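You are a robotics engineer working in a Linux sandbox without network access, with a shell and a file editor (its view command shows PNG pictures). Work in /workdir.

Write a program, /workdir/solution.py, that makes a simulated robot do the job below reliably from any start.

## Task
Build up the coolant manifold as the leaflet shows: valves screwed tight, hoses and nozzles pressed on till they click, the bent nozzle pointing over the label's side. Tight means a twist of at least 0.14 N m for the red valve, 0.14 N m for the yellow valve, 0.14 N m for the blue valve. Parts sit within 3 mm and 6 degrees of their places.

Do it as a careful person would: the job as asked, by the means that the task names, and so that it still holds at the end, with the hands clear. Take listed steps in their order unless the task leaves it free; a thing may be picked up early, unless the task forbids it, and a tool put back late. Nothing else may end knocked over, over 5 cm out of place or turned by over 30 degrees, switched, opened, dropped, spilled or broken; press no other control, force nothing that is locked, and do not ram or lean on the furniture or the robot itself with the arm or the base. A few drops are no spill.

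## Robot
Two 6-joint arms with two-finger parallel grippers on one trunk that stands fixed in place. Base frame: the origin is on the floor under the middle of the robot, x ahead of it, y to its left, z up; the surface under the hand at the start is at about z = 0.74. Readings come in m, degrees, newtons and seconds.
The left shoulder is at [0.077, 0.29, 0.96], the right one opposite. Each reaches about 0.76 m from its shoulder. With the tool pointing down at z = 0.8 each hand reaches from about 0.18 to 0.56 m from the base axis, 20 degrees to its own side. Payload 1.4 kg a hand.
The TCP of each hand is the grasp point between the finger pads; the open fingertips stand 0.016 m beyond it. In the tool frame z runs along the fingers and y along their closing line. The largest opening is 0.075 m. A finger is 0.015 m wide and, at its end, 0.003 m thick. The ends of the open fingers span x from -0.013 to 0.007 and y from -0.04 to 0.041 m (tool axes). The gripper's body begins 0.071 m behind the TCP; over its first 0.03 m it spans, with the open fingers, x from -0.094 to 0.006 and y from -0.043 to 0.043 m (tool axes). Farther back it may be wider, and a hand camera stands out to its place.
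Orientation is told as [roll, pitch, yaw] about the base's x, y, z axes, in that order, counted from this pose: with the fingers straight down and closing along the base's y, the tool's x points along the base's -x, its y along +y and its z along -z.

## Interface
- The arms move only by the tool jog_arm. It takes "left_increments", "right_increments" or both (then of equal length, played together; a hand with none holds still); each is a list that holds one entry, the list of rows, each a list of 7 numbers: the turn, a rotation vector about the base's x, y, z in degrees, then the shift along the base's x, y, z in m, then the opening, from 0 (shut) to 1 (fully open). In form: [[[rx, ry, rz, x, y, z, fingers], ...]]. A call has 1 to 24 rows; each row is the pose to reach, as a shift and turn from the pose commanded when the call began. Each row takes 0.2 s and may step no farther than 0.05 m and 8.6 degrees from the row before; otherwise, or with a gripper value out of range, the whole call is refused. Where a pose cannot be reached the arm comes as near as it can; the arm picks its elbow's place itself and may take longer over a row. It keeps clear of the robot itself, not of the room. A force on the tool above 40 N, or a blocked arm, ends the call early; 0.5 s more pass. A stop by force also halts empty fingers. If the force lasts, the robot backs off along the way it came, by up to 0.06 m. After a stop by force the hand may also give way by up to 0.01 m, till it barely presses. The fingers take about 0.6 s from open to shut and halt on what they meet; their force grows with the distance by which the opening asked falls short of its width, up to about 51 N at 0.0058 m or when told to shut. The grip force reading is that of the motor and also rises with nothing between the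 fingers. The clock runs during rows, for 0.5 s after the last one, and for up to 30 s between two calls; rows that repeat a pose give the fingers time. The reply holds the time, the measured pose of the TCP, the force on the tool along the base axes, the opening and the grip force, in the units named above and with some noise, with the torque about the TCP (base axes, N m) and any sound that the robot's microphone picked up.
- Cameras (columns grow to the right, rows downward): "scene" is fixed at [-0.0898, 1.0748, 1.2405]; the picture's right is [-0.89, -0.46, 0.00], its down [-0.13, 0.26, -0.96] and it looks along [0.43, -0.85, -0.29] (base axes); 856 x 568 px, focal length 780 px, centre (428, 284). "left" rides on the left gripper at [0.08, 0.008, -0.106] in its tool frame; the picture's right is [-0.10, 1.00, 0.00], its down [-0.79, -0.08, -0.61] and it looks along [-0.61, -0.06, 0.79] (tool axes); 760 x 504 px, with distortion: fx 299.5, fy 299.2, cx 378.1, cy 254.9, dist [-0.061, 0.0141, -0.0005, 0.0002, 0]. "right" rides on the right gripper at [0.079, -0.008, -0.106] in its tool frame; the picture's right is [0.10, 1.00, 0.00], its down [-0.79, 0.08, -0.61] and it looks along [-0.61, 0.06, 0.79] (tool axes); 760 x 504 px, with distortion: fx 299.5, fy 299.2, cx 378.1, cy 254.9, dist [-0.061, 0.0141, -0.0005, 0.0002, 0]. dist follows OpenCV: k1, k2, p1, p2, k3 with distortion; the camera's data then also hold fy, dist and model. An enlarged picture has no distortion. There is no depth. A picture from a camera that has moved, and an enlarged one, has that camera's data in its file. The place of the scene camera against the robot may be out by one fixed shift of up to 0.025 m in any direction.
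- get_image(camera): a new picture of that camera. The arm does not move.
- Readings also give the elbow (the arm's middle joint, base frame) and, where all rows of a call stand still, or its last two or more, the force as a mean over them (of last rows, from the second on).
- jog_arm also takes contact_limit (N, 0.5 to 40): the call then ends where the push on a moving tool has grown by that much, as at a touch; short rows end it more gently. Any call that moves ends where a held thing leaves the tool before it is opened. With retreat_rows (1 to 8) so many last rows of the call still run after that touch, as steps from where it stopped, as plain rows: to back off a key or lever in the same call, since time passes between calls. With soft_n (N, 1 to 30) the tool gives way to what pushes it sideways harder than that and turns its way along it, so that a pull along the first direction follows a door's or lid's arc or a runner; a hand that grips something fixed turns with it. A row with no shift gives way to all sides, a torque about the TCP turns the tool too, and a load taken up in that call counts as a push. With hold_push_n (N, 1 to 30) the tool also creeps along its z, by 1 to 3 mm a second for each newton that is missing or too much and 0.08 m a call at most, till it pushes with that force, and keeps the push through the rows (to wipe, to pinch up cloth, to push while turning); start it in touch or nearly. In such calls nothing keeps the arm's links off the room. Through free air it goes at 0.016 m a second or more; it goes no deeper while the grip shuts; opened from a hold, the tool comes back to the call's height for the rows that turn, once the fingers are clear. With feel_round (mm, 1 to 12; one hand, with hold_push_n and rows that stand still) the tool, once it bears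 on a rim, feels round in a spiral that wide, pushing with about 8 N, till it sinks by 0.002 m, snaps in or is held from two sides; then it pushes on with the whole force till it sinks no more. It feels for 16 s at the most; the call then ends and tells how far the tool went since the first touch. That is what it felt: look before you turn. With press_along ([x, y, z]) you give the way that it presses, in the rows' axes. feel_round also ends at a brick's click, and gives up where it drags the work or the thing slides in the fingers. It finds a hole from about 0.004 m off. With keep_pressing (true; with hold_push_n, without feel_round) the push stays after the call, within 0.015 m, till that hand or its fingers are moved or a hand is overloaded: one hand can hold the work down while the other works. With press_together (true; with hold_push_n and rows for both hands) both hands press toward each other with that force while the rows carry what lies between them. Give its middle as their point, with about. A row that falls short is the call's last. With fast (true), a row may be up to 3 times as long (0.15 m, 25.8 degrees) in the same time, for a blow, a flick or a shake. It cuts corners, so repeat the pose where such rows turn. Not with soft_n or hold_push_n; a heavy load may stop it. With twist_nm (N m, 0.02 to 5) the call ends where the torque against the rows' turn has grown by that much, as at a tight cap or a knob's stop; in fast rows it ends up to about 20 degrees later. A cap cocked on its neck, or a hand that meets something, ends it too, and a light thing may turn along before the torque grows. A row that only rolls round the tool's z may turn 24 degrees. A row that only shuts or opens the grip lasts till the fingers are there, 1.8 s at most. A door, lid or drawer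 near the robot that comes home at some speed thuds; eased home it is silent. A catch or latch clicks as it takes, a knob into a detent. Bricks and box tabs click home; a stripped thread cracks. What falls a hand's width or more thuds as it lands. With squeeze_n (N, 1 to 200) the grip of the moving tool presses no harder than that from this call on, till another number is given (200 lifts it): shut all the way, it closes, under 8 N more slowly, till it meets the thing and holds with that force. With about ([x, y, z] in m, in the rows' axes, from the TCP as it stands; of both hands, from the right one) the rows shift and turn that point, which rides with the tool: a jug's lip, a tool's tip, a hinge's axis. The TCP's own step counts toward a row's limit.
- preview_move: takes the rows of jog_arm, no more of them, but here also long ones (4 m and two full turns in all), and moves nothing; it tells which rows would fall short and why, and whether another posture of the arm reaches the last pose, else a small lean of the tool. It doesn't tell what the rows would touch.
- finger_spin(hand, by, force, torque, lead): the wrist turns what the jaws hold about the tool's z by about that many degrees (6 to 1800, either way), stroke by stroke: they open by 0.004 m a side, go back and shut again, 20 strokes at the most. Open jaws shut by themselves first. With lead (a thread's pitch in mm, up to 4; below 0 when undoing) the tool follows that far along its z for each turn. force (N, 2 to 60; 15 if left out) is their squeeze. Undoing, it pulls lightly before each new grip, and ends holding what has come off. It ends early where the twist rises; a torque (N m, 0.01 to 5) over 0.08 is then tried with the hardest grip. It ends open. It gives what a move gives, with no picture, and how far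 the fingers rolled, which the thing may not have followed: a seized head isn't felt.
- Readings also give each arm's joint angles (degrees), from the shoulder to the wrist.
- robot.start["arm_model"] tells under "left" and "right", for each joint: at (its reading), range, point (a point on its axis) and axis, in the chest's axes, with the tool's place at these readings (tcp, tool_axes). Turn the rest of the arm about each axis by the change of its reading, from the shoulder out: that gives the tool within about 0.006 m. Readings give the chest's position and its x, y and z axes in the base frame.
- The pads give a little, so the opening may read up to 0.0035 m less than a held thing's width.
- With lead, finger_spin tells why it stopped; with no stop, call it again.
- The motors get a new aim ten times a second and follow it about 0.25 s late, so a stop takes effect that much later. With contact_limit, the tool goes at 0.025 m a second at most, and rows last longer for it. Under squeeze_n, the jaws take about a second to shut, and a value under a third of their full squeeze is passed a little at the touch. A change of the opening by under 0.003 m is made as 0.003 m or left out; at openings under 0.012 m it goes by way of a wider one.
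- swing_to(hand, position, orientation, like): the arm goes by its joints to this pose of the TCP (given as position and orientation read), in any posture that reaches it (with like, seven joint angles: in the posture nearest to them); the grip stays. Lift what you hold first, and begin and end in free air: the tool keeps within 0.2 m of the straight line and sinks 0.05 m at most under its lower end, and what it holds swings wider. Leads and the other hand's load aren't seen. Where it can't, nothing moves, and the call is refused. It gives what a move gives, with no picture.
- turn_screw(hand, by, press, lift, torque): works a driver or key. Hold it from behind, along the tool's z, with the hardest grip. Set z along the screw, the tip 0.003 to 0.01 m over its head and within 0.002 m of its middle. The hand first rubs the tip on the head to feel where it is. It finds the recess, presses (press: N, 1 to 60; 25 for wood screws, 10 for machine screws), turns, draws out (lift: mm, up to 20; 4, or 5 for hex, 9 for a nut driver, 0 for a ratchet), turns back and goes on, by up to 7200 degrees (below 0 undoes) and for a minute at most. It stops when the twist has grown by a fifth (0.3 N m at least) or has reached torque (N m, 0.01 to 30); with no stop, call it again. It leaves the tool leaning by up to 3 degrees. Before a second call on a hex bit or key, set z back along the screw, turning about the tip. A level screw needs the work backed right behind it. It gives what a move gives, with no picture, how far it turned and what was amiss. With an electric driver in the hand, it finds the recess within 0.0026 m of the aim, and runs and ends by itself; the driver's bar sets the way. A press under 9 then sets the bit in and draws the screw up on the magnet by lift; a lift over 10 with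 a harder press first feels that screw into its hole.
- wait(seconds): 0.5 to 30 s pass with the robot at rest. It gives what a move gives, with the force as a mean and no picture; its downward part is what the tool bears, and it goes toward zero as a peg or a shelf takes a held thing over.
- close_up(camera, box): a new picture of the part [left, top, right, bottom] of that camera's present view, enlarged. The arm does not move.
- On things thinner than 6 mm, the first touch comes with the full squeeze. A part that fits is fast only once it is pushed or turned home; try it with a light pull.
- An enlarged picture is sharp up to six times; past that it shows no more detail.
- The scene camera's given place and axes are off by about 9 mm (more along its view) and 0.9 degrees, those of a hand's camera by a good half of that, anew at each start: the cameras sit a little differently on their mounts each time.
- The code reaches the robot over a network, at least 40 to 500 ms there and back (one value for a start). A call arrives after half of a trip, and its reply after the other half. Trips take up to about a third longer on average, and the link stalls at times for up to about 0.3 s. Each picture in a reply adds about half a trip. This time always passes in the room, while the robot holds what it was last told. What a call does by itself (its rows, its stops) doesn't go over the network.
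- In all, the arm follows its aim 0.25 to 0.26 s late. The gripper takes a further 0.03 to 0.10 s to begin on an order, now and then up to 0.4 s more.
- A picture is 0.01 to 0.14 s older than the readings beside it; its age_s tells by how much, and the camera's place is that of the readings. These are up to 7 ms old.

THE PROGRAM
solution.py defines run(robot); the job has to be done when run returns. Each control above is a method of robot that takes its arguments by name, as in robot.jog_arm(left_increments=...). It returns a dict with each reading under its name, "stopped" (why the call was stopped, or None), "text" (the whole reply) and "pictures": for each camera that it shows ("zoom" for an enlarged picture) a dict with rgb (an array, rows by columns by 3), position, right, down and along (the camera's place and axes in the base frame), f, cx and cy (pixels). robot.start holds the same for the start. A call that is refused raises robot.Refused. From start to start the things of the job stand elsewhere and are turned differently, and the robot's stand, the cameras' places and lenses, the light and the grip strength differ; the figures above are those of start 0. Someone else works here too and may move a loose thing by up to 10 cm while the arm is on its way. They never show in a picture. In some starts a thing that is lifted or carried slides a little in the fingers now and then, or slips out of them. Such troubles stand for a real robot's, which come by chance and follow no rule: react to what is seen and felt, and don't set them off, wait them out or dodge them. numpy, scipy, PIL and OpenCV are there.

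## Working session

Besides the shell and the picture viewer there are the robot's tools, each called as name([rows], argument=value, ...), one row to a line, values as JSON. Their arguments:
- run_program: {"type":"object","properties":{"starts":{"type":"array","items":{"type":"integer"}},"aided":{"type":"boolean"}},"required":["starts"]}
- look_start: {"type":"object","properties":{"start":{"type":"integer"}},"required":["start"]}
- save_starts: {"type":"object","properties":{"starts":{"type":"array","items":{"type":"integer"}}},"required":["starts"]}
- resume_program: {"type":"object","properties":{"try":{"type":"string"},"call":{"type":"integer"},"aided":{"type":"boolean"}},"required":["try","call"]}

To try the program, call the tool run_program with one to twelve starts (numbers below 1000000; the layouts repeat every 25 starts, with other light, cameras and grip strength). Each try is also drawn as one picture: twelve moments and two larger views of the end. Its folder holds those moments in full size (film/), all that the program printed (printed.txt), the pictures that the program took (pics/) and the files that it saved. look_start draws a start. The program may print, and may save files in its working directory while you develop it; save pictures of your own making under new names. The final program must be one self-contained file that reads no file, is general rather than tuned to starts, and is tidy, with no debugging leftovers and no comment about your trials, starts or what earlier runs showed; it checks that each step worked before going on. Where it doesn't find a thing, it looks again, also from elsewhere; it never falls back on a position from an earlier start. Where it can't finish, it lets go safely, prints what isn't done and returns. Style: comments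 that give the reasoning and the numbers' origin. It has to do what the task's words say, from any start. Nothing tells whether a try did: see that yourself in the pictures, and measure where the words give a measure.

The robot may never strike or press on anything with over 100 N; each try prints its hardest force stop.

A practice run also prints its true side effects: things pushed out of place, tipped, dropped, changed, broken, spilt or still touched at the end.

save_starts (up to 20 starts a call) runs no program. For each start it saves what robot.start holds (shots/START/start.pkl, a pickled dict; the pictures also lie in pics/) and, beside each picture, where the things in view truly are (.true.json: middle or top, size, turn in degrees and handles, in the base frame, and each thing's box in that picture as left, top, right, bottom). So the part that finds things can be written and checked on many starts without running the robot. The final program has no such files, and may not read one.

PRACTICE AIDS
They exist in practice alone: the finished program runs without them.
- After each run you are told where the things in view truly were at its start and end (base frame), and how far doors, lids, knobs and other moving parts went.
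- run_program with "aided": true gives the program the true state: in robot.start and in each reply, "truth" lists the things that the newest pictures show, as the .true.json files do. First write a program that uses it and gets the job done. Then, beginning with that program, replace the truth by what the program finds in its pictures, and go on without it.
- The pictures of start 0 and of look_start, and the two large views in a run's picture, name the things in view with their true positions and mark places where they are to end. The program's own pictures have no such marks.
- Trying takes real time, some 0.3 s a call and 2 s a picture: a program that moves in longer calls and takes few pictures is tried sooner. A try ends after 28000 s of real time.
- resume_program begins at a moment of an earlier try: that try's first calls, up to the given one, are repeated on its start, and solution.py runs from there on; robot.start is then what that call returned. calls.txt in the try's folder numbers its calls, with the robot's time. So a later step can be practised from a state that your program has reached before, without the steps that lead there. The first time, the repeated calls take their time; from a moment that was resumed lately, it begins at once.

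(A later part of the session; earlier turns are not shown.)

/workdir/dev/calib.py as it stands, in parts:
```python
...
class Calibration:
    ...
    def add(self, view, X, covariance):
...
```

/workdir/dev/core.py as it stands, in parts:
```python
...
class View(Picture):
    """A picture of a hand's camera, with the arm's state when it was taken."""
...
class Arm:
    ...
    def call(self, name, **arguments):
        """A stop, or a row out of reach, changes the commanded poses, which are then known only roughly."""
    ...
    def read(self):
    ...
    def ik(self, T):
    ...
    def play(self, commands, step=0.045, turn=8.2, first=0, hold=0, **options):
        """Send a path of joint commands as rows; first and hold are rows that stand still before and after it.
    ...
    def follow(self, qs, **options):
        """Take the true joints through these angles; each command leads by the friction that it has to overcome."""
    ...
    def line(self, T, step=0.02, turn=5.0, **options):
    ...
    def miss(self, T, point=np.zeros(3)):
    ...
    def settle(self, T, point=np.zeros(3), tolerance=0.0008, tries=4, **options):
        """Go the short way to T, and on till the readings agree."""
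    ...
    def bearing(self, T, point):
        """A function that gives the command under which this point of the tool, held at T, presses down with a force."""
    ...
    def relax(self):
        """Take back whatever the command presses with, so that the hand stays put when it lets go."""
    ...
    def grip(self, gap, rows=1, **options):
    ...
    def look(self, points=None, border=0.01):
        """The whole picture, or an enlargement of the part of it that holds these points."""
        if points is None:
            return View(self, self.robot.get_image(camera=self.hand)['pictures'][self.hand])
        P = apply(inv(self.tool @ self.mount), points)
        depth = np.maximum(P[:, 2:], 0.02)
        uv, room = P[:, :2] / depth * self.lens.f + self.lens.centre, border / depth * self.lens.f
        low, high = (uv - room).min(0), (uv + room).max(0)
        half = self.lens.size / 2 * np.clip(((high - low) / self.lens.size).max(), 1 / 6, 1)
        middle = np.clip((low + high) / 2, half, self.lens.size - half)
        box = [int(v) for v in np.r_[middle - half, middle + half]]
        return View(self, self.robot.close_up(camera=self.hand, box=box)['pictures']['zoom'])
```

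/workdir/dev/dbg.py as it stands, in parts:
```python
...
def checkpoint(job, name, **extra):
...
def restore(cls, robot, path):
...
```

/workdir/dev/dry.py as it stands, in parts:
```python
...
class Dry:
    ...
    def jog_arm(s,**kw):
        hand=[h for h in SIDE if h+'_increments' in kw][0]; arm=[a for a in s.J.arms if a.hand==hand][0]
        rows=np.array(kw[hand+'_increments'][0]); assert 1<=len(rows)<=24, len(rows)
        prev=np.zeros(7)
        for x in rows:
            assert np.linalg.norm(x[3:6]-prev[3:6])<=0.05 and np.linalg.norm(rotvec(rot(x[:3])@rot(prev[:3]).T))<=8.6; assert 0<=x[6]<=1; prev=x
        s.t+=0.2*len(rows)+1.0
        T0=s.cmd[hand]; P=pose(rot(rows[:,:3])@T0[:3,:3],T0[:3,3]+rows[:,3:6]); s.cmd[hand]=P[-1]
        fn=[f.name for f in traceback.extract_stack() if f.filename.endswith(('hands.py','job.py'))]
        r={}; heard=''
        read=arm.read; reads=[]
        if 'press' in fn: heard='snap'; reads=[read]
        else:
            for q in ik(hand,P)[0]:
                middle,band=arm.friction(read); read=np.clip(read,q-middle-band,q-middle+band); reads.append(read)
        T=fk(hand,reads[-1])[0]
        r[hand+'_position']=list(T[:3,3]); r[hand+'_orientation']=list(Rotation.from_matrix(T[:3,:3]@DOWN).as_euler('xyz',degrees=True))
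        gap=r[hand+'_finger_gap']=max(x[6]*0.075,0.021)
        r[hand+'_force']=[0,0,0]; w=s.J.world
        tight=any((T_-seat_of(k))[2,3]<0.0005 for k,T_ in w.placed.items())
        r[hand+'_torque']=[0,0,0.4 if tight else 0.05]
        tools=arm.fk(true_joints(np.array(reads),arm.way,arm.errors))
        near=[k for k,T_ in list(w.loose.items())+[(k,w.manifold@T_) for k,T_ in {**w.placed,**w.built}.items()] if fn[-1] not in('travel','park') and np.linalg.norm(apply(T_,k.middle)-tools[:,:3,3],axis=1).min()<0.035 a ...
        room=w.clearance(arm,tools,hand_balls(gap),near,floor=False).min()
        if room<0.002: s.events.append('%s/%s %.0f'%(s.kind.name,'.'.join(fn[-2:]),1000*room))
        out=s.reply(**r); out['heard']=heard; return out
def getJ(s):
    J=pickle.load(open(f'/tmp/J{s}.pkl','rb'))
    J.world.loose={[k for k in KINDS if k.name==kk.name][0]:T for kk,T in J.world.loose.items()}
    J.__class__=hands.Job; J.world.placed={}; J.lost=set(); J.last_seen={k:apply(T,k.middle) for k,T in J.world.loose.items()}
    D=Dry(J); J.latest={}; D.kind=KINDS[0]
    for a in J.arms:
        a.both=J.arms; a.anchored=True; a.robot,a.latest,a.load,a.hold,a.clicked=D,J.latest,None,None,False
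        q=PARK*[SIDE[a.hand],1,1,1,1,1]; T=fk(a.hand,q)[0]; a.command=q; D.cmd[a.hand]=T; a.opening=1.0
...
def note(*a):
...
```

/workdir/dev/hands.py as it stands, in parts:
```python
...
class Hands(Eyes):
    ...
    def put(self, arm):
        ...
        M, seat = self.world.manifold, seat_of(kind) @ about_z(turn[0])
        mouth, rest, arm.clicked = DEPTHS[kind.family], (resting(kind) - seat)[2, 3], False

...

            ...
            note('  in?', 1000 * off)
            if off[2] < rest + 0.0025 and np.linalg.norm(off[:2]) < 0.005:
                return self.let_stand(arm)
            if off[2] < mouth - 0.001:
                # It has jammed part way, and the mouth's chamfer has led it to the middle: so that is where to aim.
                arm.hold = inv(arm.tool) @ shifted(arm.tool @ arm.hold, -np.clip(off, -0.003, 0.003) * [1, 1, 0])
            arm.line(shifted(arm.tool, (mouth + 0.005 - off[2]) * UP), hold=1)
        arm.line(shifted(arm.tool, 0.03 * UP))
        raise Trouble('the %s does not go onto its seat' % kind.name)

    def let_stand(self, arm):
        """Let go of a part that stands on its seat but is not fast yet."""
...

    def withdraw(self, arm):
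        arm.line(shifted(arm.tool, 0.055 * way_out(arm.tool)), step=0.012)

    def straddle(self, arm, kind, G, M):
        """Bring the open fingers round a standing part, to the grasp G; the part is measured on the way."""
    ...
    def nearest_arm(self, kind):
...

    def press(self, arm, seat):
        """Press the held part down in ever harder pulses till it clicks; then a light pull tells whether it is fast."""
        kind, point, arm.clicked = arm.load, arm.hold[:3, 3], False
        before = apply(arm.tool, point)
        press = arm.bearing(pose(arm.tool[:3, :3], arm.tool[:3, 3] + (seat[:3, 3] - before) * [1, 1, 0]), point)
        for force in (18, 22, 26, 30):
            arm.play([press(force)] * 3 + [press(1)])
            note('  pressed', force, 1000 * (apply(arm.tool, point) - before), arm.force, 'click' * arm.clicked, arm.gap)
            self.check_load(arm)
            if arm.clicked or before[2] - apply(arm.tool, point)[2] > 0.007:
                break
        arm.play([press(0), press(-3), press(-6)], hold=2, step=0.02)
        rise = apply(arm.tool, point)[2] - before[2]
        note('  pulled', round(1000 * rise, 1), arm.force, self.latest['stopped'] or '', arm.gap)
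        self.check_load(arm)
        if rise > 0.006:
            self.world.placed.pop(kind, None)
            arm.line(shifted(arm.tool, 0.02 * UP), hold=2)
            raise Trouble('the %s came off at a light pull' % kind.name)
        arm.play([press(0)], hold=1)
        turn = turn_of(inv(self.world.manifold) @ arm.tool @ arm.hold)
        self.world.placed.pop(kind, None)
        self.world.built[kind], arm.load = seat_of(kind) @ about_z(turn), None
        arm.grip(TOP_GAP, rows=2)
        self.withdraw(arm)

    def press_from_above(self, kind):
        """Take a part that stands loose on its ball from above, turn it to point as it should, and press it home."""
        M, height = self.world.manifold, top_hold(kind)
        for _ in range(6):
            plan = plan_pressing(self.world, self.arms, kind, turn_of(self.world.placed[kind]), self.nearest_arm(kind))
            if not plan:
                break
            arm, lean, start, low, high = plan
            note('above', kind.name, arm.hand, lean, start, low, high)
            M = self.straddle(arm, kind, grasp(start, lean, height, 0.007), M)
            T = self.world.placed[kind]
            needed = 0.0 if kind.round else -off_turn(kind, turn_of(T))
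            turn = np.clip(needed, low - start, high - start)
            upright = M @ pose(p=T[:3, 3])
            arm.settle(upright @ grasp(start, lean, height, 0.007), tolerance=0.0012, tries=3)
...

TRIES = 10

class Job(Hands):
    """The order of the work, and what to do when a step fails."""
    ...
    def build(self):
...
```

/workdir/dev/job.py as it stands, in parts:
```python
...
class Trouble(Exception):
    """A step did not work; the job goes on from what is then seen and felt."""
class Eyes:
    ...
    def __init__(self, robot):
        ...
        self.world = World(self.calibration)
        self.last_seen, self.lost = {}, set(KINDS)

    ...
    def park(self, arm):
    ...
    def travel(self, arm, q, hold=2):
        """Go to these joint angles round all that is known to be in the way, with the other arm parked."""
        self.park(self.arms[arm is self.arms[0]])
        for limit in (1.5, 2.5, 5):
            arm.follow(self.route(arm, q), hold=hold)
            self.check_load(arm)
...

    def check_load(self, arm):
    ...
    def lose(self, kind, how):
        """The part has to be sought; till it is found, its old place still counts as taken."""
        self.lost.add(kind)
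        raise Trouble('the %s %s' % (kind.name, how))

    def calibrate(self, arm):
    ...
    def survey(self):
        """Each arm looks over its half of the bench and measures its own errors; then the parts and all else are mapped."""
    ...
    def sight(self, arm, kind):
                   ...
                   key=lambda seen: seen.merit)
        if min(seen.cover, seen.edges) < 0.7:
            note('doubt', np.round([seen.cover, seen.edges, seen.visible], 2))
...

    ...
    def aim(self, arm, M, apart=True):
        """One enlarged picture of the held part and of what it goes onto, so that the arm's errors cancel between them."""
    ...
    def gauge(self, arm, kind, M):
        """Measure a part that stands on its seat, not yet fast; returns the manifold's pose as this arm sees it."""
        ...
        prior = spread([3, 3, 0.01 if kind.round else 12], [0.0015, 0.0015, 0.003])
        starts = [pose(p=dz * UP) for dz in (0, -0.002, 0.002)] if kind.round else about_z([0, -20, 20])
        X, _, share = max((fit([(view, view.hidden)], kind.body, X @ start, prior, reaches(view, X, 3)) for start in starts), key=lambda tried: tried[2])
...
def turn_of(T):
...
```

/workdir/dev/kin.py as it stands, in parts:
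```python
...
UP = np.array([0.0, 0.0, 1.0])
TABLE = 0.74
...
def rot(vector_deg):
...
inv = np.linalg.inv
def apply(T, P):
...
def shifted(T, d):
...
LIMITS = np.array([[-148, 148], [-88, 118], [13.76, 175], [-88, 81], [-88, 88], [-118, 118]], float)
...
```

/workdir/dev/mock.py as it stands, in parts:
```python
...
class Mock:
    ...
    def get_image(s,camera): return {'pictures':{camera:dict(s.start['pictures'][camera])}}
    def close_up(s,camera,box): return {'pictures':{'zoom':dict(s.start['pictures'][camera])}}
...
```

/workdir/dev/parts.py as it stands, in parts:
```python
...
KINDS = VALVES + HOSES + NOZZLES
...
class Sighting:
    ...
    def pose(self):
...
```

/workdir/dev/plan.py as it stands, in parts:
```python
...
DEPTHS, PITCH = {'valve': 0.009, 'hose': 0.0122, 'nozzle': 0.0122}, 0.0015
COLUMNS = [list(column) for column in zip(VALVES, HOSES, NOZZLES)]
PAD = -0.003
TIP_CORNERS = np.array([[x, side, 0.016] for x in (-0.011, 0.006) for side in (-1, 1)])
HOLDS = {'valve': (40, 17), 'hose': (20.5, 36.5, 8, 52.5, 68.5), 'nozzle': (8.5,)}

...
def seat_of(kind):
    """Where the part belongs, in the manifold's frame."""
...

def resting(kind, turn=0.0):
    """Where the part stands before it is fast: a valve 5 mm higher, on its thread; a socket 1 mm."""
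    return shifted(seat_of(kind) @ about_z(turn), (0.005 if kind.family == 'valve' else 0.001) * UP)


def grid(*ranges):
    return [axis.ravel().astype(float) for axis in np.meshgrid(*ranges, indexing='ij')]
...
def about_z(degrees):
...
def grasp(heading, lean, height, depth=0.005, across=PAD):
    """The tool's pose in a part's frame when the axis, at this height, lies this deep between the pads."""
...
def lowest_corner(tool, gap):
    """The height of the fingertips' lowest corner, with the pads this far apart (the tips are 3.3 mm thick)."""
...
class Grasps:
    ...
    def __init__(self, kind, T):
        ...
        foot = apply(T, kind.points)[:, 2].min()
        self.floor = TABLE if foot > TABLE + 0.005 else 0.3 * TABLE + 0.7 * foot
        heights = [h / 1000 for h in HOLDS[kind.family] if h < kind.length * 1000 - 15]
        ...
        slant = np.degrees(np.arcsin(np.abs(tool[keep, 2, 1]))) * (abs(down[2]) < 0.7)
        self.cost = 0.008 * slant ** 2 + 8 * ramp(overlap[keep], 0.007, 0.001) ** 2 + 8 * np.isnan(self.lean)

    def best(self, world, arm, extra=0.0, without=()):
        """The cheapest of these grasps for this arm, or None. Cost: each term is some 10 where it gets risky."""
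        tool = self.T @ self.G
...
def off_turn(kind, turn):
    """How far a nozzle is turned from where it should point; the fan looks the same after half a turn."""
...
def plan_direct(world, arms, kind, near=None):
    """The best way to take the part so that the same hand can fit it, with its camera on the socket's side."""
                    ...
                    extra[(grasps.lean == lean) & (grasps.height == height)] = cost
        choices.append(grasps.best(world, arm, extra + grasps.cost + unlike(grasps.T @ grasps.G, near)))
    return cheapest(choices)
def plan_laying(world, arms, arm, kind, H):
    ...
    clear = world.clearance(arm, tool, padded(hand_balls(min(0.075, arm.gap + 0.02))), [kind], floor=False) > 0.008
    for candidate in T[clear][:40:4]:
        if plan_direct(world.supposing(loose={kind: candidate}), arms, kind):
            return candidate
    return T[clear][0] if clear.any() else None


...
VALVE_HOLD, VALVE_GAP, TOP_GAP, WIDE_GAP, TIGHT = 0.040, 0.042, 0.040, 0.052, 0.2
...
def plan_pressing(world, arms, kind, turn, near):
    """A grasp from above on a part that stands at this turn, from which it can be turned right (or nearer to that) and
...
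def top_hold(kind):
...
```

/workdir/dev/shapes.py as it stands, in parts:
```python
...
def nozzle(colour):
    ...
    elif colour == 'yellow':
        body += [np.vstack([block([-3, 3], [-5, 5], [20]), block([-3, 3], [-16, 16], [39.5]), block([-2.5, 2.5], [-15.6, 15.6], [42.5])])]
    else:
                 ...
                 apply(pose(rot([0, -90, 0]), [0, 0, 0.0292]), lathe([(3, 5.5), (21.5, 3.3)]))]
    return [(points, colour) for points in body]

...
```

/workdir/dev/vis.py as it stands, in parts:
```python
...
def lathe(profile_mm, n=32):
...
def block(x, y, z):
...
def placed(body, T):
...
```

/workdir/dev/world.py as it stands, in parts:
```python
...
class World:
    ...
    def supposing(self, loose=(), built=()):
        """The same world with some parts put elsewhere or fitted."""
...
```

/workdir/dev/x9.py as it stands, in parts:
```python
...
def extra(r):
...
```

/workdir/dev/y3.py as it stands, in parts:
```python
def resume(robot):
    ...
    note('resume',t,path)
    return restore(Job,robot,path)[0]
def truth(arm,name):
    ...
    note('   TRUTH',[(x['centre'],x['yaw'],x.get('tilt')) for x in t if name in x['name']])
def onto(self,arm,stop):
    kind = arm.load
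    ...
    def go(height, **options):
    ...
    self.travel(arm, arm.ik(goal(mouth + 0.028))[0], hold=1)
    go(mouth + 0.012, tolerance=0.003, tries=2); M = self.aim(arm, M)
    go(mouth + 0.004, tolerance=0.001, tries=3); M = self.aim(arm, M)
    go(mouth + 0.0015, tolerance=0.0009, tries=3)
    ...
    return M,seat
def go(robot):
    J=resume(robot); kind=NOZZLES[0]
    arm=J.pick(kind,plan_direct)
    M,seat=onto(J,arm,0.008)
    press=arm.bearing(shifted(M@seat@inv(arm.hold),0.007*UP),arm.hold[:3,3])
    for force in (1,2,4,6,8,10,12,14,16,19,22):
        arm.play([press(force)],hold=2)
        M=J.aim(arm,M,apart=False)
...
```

View /tmp/m.png

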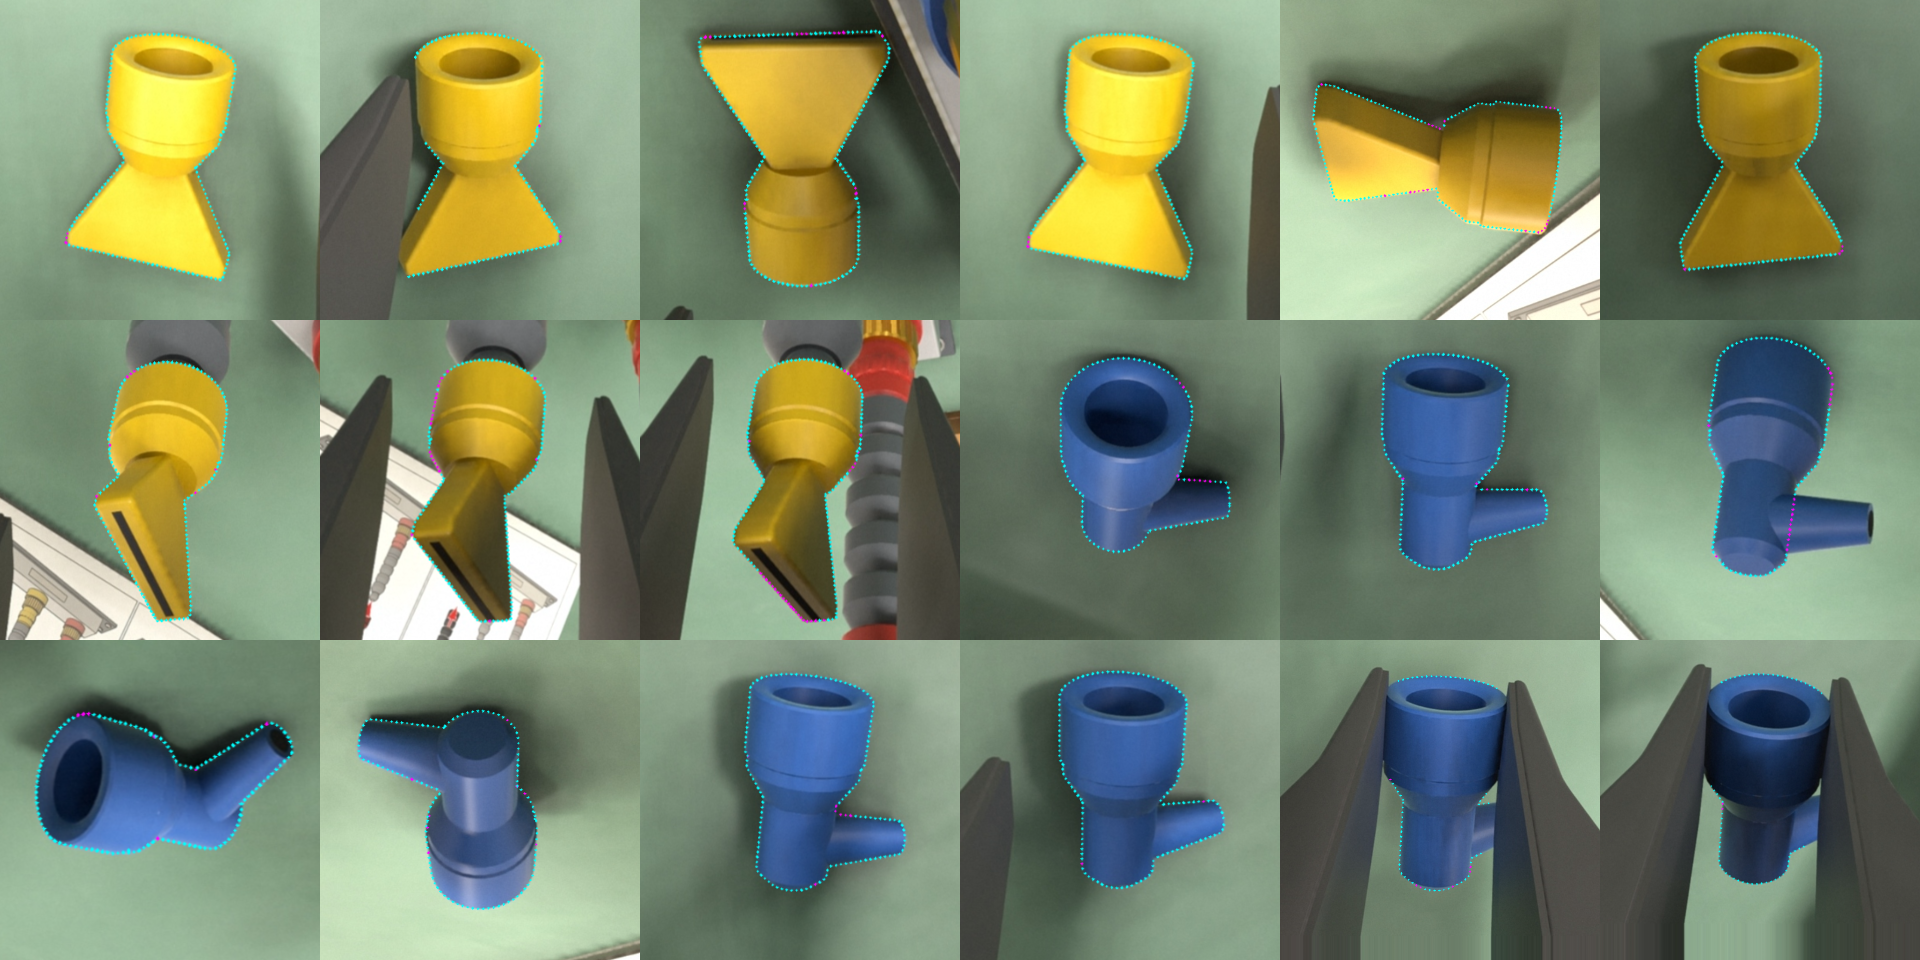

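```bash
cd /workdir/dev; for f in hands job plan core shapes parts; do cp $f.py old/${f}_046.py; done; cat > /tmp/ed.py <<'E'
def sub(f,a,b):
    s=open('/workdir/dev/'+f).read(); assert s.count(a)==1,(f,s.count(a),a); open('/workdir/dev/'+f,'w').write(s.replace(a,b))
def cut(f,a,b,new):
    s=open('/workdir/dev/'+f).read(); i=s.index(a); j=s.index(b,i) if b else len(s); open('/workdir/dev/'+f,'w').write(s[:i]+new+s[j:])
E
python3 - <<'E'
import sys; sys.path.insert(0,'/tmp')
from ed import *
cut('shapes.py',"        body += [np.vstack([block([-3, 3], [-5, 5]","    return [(points, colour) for points in body]","""        body += [np.vstack([block([-3.1, 3.1], [-5.4, 5.4], [20.8]), block([-3.3, 3.3], [-15.7, 15.7], [39.7, 41.8]),
                            block([-2.7, 2.7], [-15.1, 15.1], [42.4])])]
    else:
        body += [lathe([(20.8, 6.85), (35.6, 6.85), (37.9, 4.4)]),
                 apply(pose(rot([0, -90, 0]), [0, 0, 0.0296]), lathe([(3, 5.55), (21.6, 3.4)]))]
""")
sub('plan.py',"'nozzle': (8.5,)}","'nozzle': (8.5, 6.5)}")
sub('plan.py',"self.floor = TABLE if foot > TABLE + 0.005 else 0.3 * TABLE + 0.7 * foot","self.floor = max(foot, 0.3 * TABLE + 0.7 * foot)")
sub('plan.py',"+ 8 * np.isnan(self.lean)\n","+ 8 * np.isnan(self.lean)\n        if abs(down[2]) > 0.7 and kind.family == 'nozzle':\n            self.cost += 0.3 * np.abs(self.lean - 15)\n")
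sub('plan.py',"""        choices.append(grasps.best(world, arm, extra + grasps.cost""","""        extra[lowest_corner(grasps.G, grasps.width) < -0.0052] = np.inf
        choices.append(grasps.best(world, arm, extra + grasps.cost""")
sub('plan.py',"""    for candidate in T[clear][:40:4]:
        if plan_direct(world.supposing(loose={kind: candidate}), arms, kind):
            return candidate
    return T[clear][0] if clear.any() else None
""","""    T, cost = T[clear][:48:4], cost[clear][:48:4]
    for k, candidate in enumerate(T):
        then = plan_direct(world.supposing(loose={kind: candidate}), arms, kind)
        cost[k] += then.cost if then else 100
    return T[cost.argmin()] if len(T) else None
""")
cut('plan.py',"def resting(","def grid(",'''def resting(kind, turn=0.0):
    """Where the part stands before it is fast."""
    return shifted(seat_of(kind) @ about_z(turn), RESTS[kind.family] * UP)


''')
sub('plan.py',"COLUMNS = [","RESTS = {'valve': 0.005, 'hose': 0.001, 'nozzle': 0.007}\nCOLUMNS = [")
sub('job.py',"        if min(seen.cover, seen.edges) < 0.7:","        if min(seen.cover, seen.edges) < 0.7 or not kind.round:")
sub('job.py',"about_z([0, -20, 20])","about_z([0, -7, 7, -20, 20])")
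sub('job.py',"        self.last_seen, self.lost = {}, set(KINDS)","        self.last_seen, self.lost, self.fast = {}, set(KINDS), set()")
sub('job.py',"        self.park(self.arms[arm is self.arms[0]])\n        for limit","        self.park(self.arms[arm is self.arms[0]])\n        q = np.clip(q, LIMITS[:, 0] + 2 + np.maximum(arm.errors[:6], 0), LIMITS[:, 1] - 2 + np.minimum(arm.errors[:6], 0))\n        for limit")
sub('job.py',"        self.lost.add(kind)\n","        self.lost.add(kind)\n        self.fast.discard(kind)\n")
sub('core.py',"View(self, self.robot.get_image(camera=self.hand)","View(self, self.call('get_image', camera=self.hand)")
sub('core.py',"View(self, self.robot.close_up(camera=self.hand, box=box)","View(self, self.call('close_up', camera=self.hand, box=box)")
sub('hands.py',"mouth, rest, arm.clicked = DEPTHS[kind.family], (resting(kind) - seat)[2, 3], False","mouth, rest, arm.clicked = DEPTHS[kind.family], RESTS[kind.family], False")
sub('hands.py',"""            if off[2] < rest + 0.0025 and np.linalg.norm(off[:2]) < 0.005:
                return self.let_stand(arm)
""","""            if arm.clicked or off[2] < rest + 0.0025 and np.linalg.norm(off[:2]) < 0.005:
                if kind.family == 'nozzle':
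                    self.press(arm, M @ seat)
                return self.let_go(arm, M, kind.round)
""")
sub('hands.py',"""            M = self.aim(arm, M)
            for _ in range(3):""","""            M = self.aim(arm, M, apart=not touched)
            for _ in range(3):""")
sub('hands.py',"        M = self.aim(arm, M)\n        for _ in range(6):","        M, touched = self.aim(arm, M), False\n        for _ in range(6):")
sub('hands.py',"* [1, 1, 0])\n            arm.line(shifted(arm.tool, (mouth","* [1, 1, 0])\n                touched = True\n            arm.line(shifted(arm.tool, (mouth")
cut('hands.py',"    def let_stand(","    def withdraw(",'''    def let_go(self, arm, M, judge=True):
        """Let go of a part on its seat. If it has clicked, and is then seen to sit and point right, it is done."""
        kind, turn = arm.load, turn_of(inv(M) @ arm.tool @ arm.hold)
        if arm.clicked and kind.family != 'valve':
            self.fast.add(kind)
        self.world.placed[kind] = seat_of(kind) @ about_z(turn) if kind in self.fast else resting(kind, turn)
        self.last_seen[kind], arm.load = apply(arm.tool @ arm.hold, kind.middle), None
        arm.relax()
        arm.grip(TOP_GAP, rows=2)
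        if judge and kind in self.fast:
            self.gauge(arm, kind, M)
            T = self.world.placed[kind]
            if (T - seat_of(kind))[2, 3] < 0.0018 and (kind.round or abs(off_turn(kind, turn_of(T))) < 2):
                self.world.built[kind] = seat_of(kind) @ about_z(turn_of(self.world.placed.pop(kind)))
                self.withdraw(arm)

''')
cut('hands.py',"    def press(","TRIES = 10",'''    def press(self, arm, seat):
        """Press the held part down in ever harder pulses till it clicks. If it never does, a light pull tells whether
        it is fast all the same. A nozzle gives to a pull by some millimetres, so it gets a last push after that."""
        kind, point = arm.load, arm.hold[:3, 3]
        before = apply(arm.tool, point)
        press = arm.bearing(pose(arm.tool[:3, :3], arm.tool[:3, 3] + (seat[:3, 3] - before) * [1, 1, 0]), point)
        for force in (14, 18, 22, 26, 30)[kind.family == 'hose':]:
            arm.play([press(force)] * 3 + [press(1)])
            note('  pressed', force, 1000 * (apply(arm.tool, point) - before), arm.force, 'click' * arm.clicked, arm.gap)
            self.check_load(arm)
            if arm.clicked or kind in self.fast:
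                return
            if seat[2, 3] - apply(arm.tool, point)[2] > 0.008:
                break
        low = apply(arm.tool, point)[2]
        arm.play([press(0), press(-3), press(-6)], hold=2, step=0.02)
        note('  pulled', round(1000 * (apply(arm.tool, point)[2] - low), 1), arm.force, self.latest['stopped'] or '', arm.gap)
        self.check_load(arm)
        if apply(arm.tool, point)[2] - low > 0.006:
            self.world.placed.pop(kind, None)
            arm.line(shifted(arm.tool, 0.02 * UP), hold=2)
            raise Trouble('the %s came off at a light pull' % kind.name)
        arm.play([press(0)] + [press(18)] * 3 + [press(1)])
        self.fast.add(kind)

    def press_from_above(self, kind):
        """Take a part that stands on its ball from above, turn it to point as it should, and press it home."""
        M, height = self.world.manifold, top_hold(kind)
        for _ in range(6):
            plan = plan_pressing(self.world, self.arms, kind, turn_of(self.world.placed[kind]), self.nearest_arm(kind))
            if not plan:
                break
            arm, lean, start, low, high = plan
            note('above', kind.name, arm.hand, lean, start, low, high)
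            M = self.straddle(arm, kind, grasp(start, lean, height, 0.007), M)
            T = self.world.placed[kind]
            turn = 0.0 if kind.round else np.clip(-off_turn(kind, turn_of(T)), low - start, high - start)
            upright = M @ pose(p=T[:3, 3])
            arm.settle(upright @ grasp(start, lean, height, 0.007), tolerance=0.0012, tries=3)
            arm.load, arm.hold, arm.clicked = kind, inv(arm.tool) @ upright @ about_z(turn_of(T)), False
            arm.grip(0.0, rows=3, squeeze_n=200)
            note('  shut', arm.gap, 'turn', round(turn, 1), 1000 * arm.miss(upright @ grasp(start, lean, height, 0.007)))
            self.check_load(arm)
            if abs(turn) > 1:
                tool = upright @ about_z(np.linspace(0, turn, 2 + int(abs(turn) / 7))[1:]) @ inv(upright) @ arm.tool
                arm.follow(arm.ik(shifted(tool, -0.001 * UP))[0], hold=2)
            if kind not in self.fast or (T - seat_of(kind))[2, 3] > 0.001:
                self.press(arm, M @ seat_of(kind))
            self.let_go(arm, M)
            if kind in self.world.built:
                return
        raise Trouble('the %s does not come to sit and point right' % kind.name)


''')
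s=open('y3.py').read(); r=s[:s.index('def onto(')].replace("    return restore(Job,robot,path)[0]","    J=restore(Job,robot,path)[0]; J.__dict__.setdefault('fast',set()); return J")
open('y2.py','w').write(r+'''def go(robot):
    if robot.start['time']>1: J=resume(robot)
    else: J=Job(robot); J.survey(); checkpoint(J,'%03d'%STATE['n'])
    try: J.build()
    finally:
        for a in J.arms: J.park(a)
''')
sub('dry.py',"J.lost=set();","J.lost=set(); J.fast=set();")
E
timeout 500 python3 dry.py 0 11 | cut -c1-900; ./b.sh y2
```

```text
L0 ok cpu 31 sim 959 calls 452 lays 5 above 5 early [] risky [] trouble [] touch ['bent nozzle/advance.press_from_above 2', 'bent nozzle/press_from_above.let_go 2']
L11 ok cpu 28 sim 957 calls 450 lays 5 above 5 early [] risky [] trouble [] touch []
built
```

```bash
cd /workdir/dev; ls; wc -l kin.py vis.py shapes.py core.py calib.py parts.py world.py plan.py job.py hands.py dbg.py y2.py; cat b.sh; cat y2.py; cat dbg.py; cat resume.txt | tail -20
```

```text
arm0.py
b.sh
both.sh
calib.py
colstat.py
core.py
dbg.py
dry.py
e1.py
e10.py
e11.py
e2.py
e3.py
e4.py
e5.py
e6.py
e7.py
e8.py
e9.py
err.pkl
errfit.py
errfit2.py
errfit3.py
exp_base.py
hands.py
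job.py
kin.py
last.sh
lay.py
manfit.py
mk.py
mock.py
mont.py
off.py
old
parts.py
plan.py
prof.py
rect.py
resume.txt
shapefit.py
shapes.py
stock.py
top.py
topmap.py
vis.py
world.py
x1.py
x10.py
x11.py
x12.py
x13.py
x14.py
x2.py
x3.py
x4.py
x5.py
x6.py
x7.py
x8.py
x9.py
y1.py
y2.py
y3.py
    85 kin.py
   224 vis.py
    48 shapes.py
   298 core.py
   121 calib.py
   238 parts.py
   179 world.py
   297 plan.py
   243 job.py
   333 hands.py
    59 dbg.py
    18 y2.py
  2143 total
#!/bin/bash
python3 /workdir/dev/mk.py kin vis shapes core calib parts world plan job hands dbg "$@" && python3 -m py_compile /workdir/solution.py && echo built
def resume(robot):
    t=robot.start['time']; path=None
    for run_ in open('/workdir/dev/resume.txt').read().split():
        for line in open('/workdir/runs/%s/calls.txt'%run_):
            w=line.split()
            if w[0].isdigit() and abs(float(w[1])-t)<0.11 and os.path.exists('/workdir/runs/%s/ck_%03d.pkl'%(run_,int(w[0]))): path='/workdir/runs/%s/ck_%03d.pkl'%(run_,int(w[0]))
    note('resume',t,path)
    J=restore(Job,robot,path)[0]; J.__dict__.setdefault('fast',set()); return J
def truth(arm,name):
    r=arm.robot.get_image(camera=arm.hand)
    t=r.get('truth'); t=t.get('things',t) if isinstance(t,dict) else t
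    note('   TRUTH',[(x['centre'],x['yaw'],x.get('tilt')) for x in t if name in x['name']])
def go(robot):
    if robot.start['time']>1: J=resume(robot)
    else: J=Job(robot); J.survey(); checkpoint(J,'%03d'%STATE['n'])
    try: J.build()
    finally:
        for a in J.arms: J.park(a)
#BEGIN
import os, sys, io, traceback
np.set_printoptions(precision=2, suppress=True, linewidth=200)
OUT = open('out.txt', 'w'); STATE = dict(n=0, t=0.0, pics=0)
def note(*a):
    print('[%d %.0fs]' % (STATE['n'], STATE['t']), *a, file=OUT); OUT.flush()
def show(tag, view, items, hidden=None):
    img = view.rgb.astype('u1').copy()
    if hidden is not None:
        img[cv2.morphologyEx(hidden, cv2.MORPH_GRADIENT, np.ones((2, 2), 'u1')) > 0] = (255, 255, 255)
    for body, X in items: overlay(view, body, X, hidden, img)
    cv2.putText(img, '%d %s' % (STATE['n'], tag), (8, 24), 0, 0.8, (255, 255, 0), 2)
    cv2.imwrite('v%03d_%s.jpg' % (STATE['n'], tag), img[..., ::-1])
    pickle.dump(dict(hand=view.arm.hand, gap=view.gap, way=view.way, read=view.read, jpg=cv2.imencode('.jpg', view.rgb.astype('u1'), [cv2.IMWRITE_JPEG_QUALITY, 97])[1], f=view.f, centre=view.centre, dist=view.dist,
                     items=[X for _, X in items], errors=view.arm.errors), open('d%03d_%s.pkl' % (STATE['n'], tag), 'wb'))
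def lag(arm, command, reply):
    d = departure(fk(arm.hand, arm.read)[0], fk(arm.hand, command)[0])
    print(STATE['n'], arm.hand, round(1000 * np.linalg.norm(d[3:]), 1), round(np.degrees(np.linalg.norm(d[:3])), 1), int(bool(reply['stopped'])), *(command - arm.read).round(2), *arm.read.round(1), file=LAGS); LAGS.flush()
LAGS = open('lags.txt', 'w')
class Rec:
    def __init__(s, robot): s.robot, s.start, s.Refused = robot, robot.start, robot.Refused; s.log = open('replies.txt', 'w')
    def __getattr__(s, name):
        f = getattr(s.robot, name)
        def g(**k):
            r = f(**k)
            if name != 'preview_move': STATE['n'] += 1
            STATE['t'] = r.get('time', STATE['t'])
            print('###', STATE['n'], name, {a: b for a, b in k.items() if 'increments' not in a}, '\n', r.get('text'), file=s.log); s.log.flush()
            return r
        return g
class P(pickle.Pickler):
    def persistent_id(s, o):
        if isinstance(o, Kind): return ('kind', KINDS.index(o))
        if isinstance(o, np.ndarray) and o.ndim == 3 and o.shape == (320, 560, 4) and os.path.exists('votes.npy') and STATE.get('votes') == float(o.sum()): return ('votes', os.path.abspath('votes.npy'))
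        if isinstance(o, Rec): return ('robot', 0)
        if isinstance(o, np.ndarray) and o.ndim == 3 and o.size > 300000 and o.shape[2] != 4: return ('none', 0)
def checkpoint(job, name, **extra):
    import gzip
    if not os.path.exists('votes.npy'): np.save('votes.npy', job.world.clutter.votes); STATE['votes'] = float(job.world.clutter.votes.sum())
    d, job.world.clutter.distances = job.world.clutter.distances, None
    with gzip.open('ck_%s.pkl' % name, 'wb', 1) as f:
        P(f).dump(dict(state=dict(STATE), job=job.__dict__, **extra))
    job.world.clutter.distances = d
def restore(cls, robot, path):
    class U(pickle.Unpickler):
        def persistent_load(s, i): return KINDS[i[1]] if i[0] == 'kind' else robot if i[0] == 'robot' else np.load(os.path.dirname(path) + '/votes.npy') if i[0] == 'votes' else None
        def find_class(s, m, n): return globals()[n] if n in globals() and not m.startswith(('numpy', 'builtins')) else super().find_class(m, n)
    import gzip
    d = U(gzip.open(path, 'rb')).load(); STATE.update(d.pop('state'))
    job = cls.__new__(cls); job.__dict__.update(d.pop('job'))
    job.world.clutter.distances = None; job.world.clutter.grid = Clutter().grid
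    return job, d
import types
_m = types.ModuleType('devsol'); sys.modules['devsol'] = _m
for _n, _c in list(globals().items()):
    if isinstance(_c, type) and _c.__module__ == __name__: _c.__module__ = 'devsol'; setattr(_m, _n, _c)
def run(robot):
    try: go(Rec(robot))
    except Exception: note(traceback.format_exc())
044_start0 044_start3 044_start5 044_start11
```

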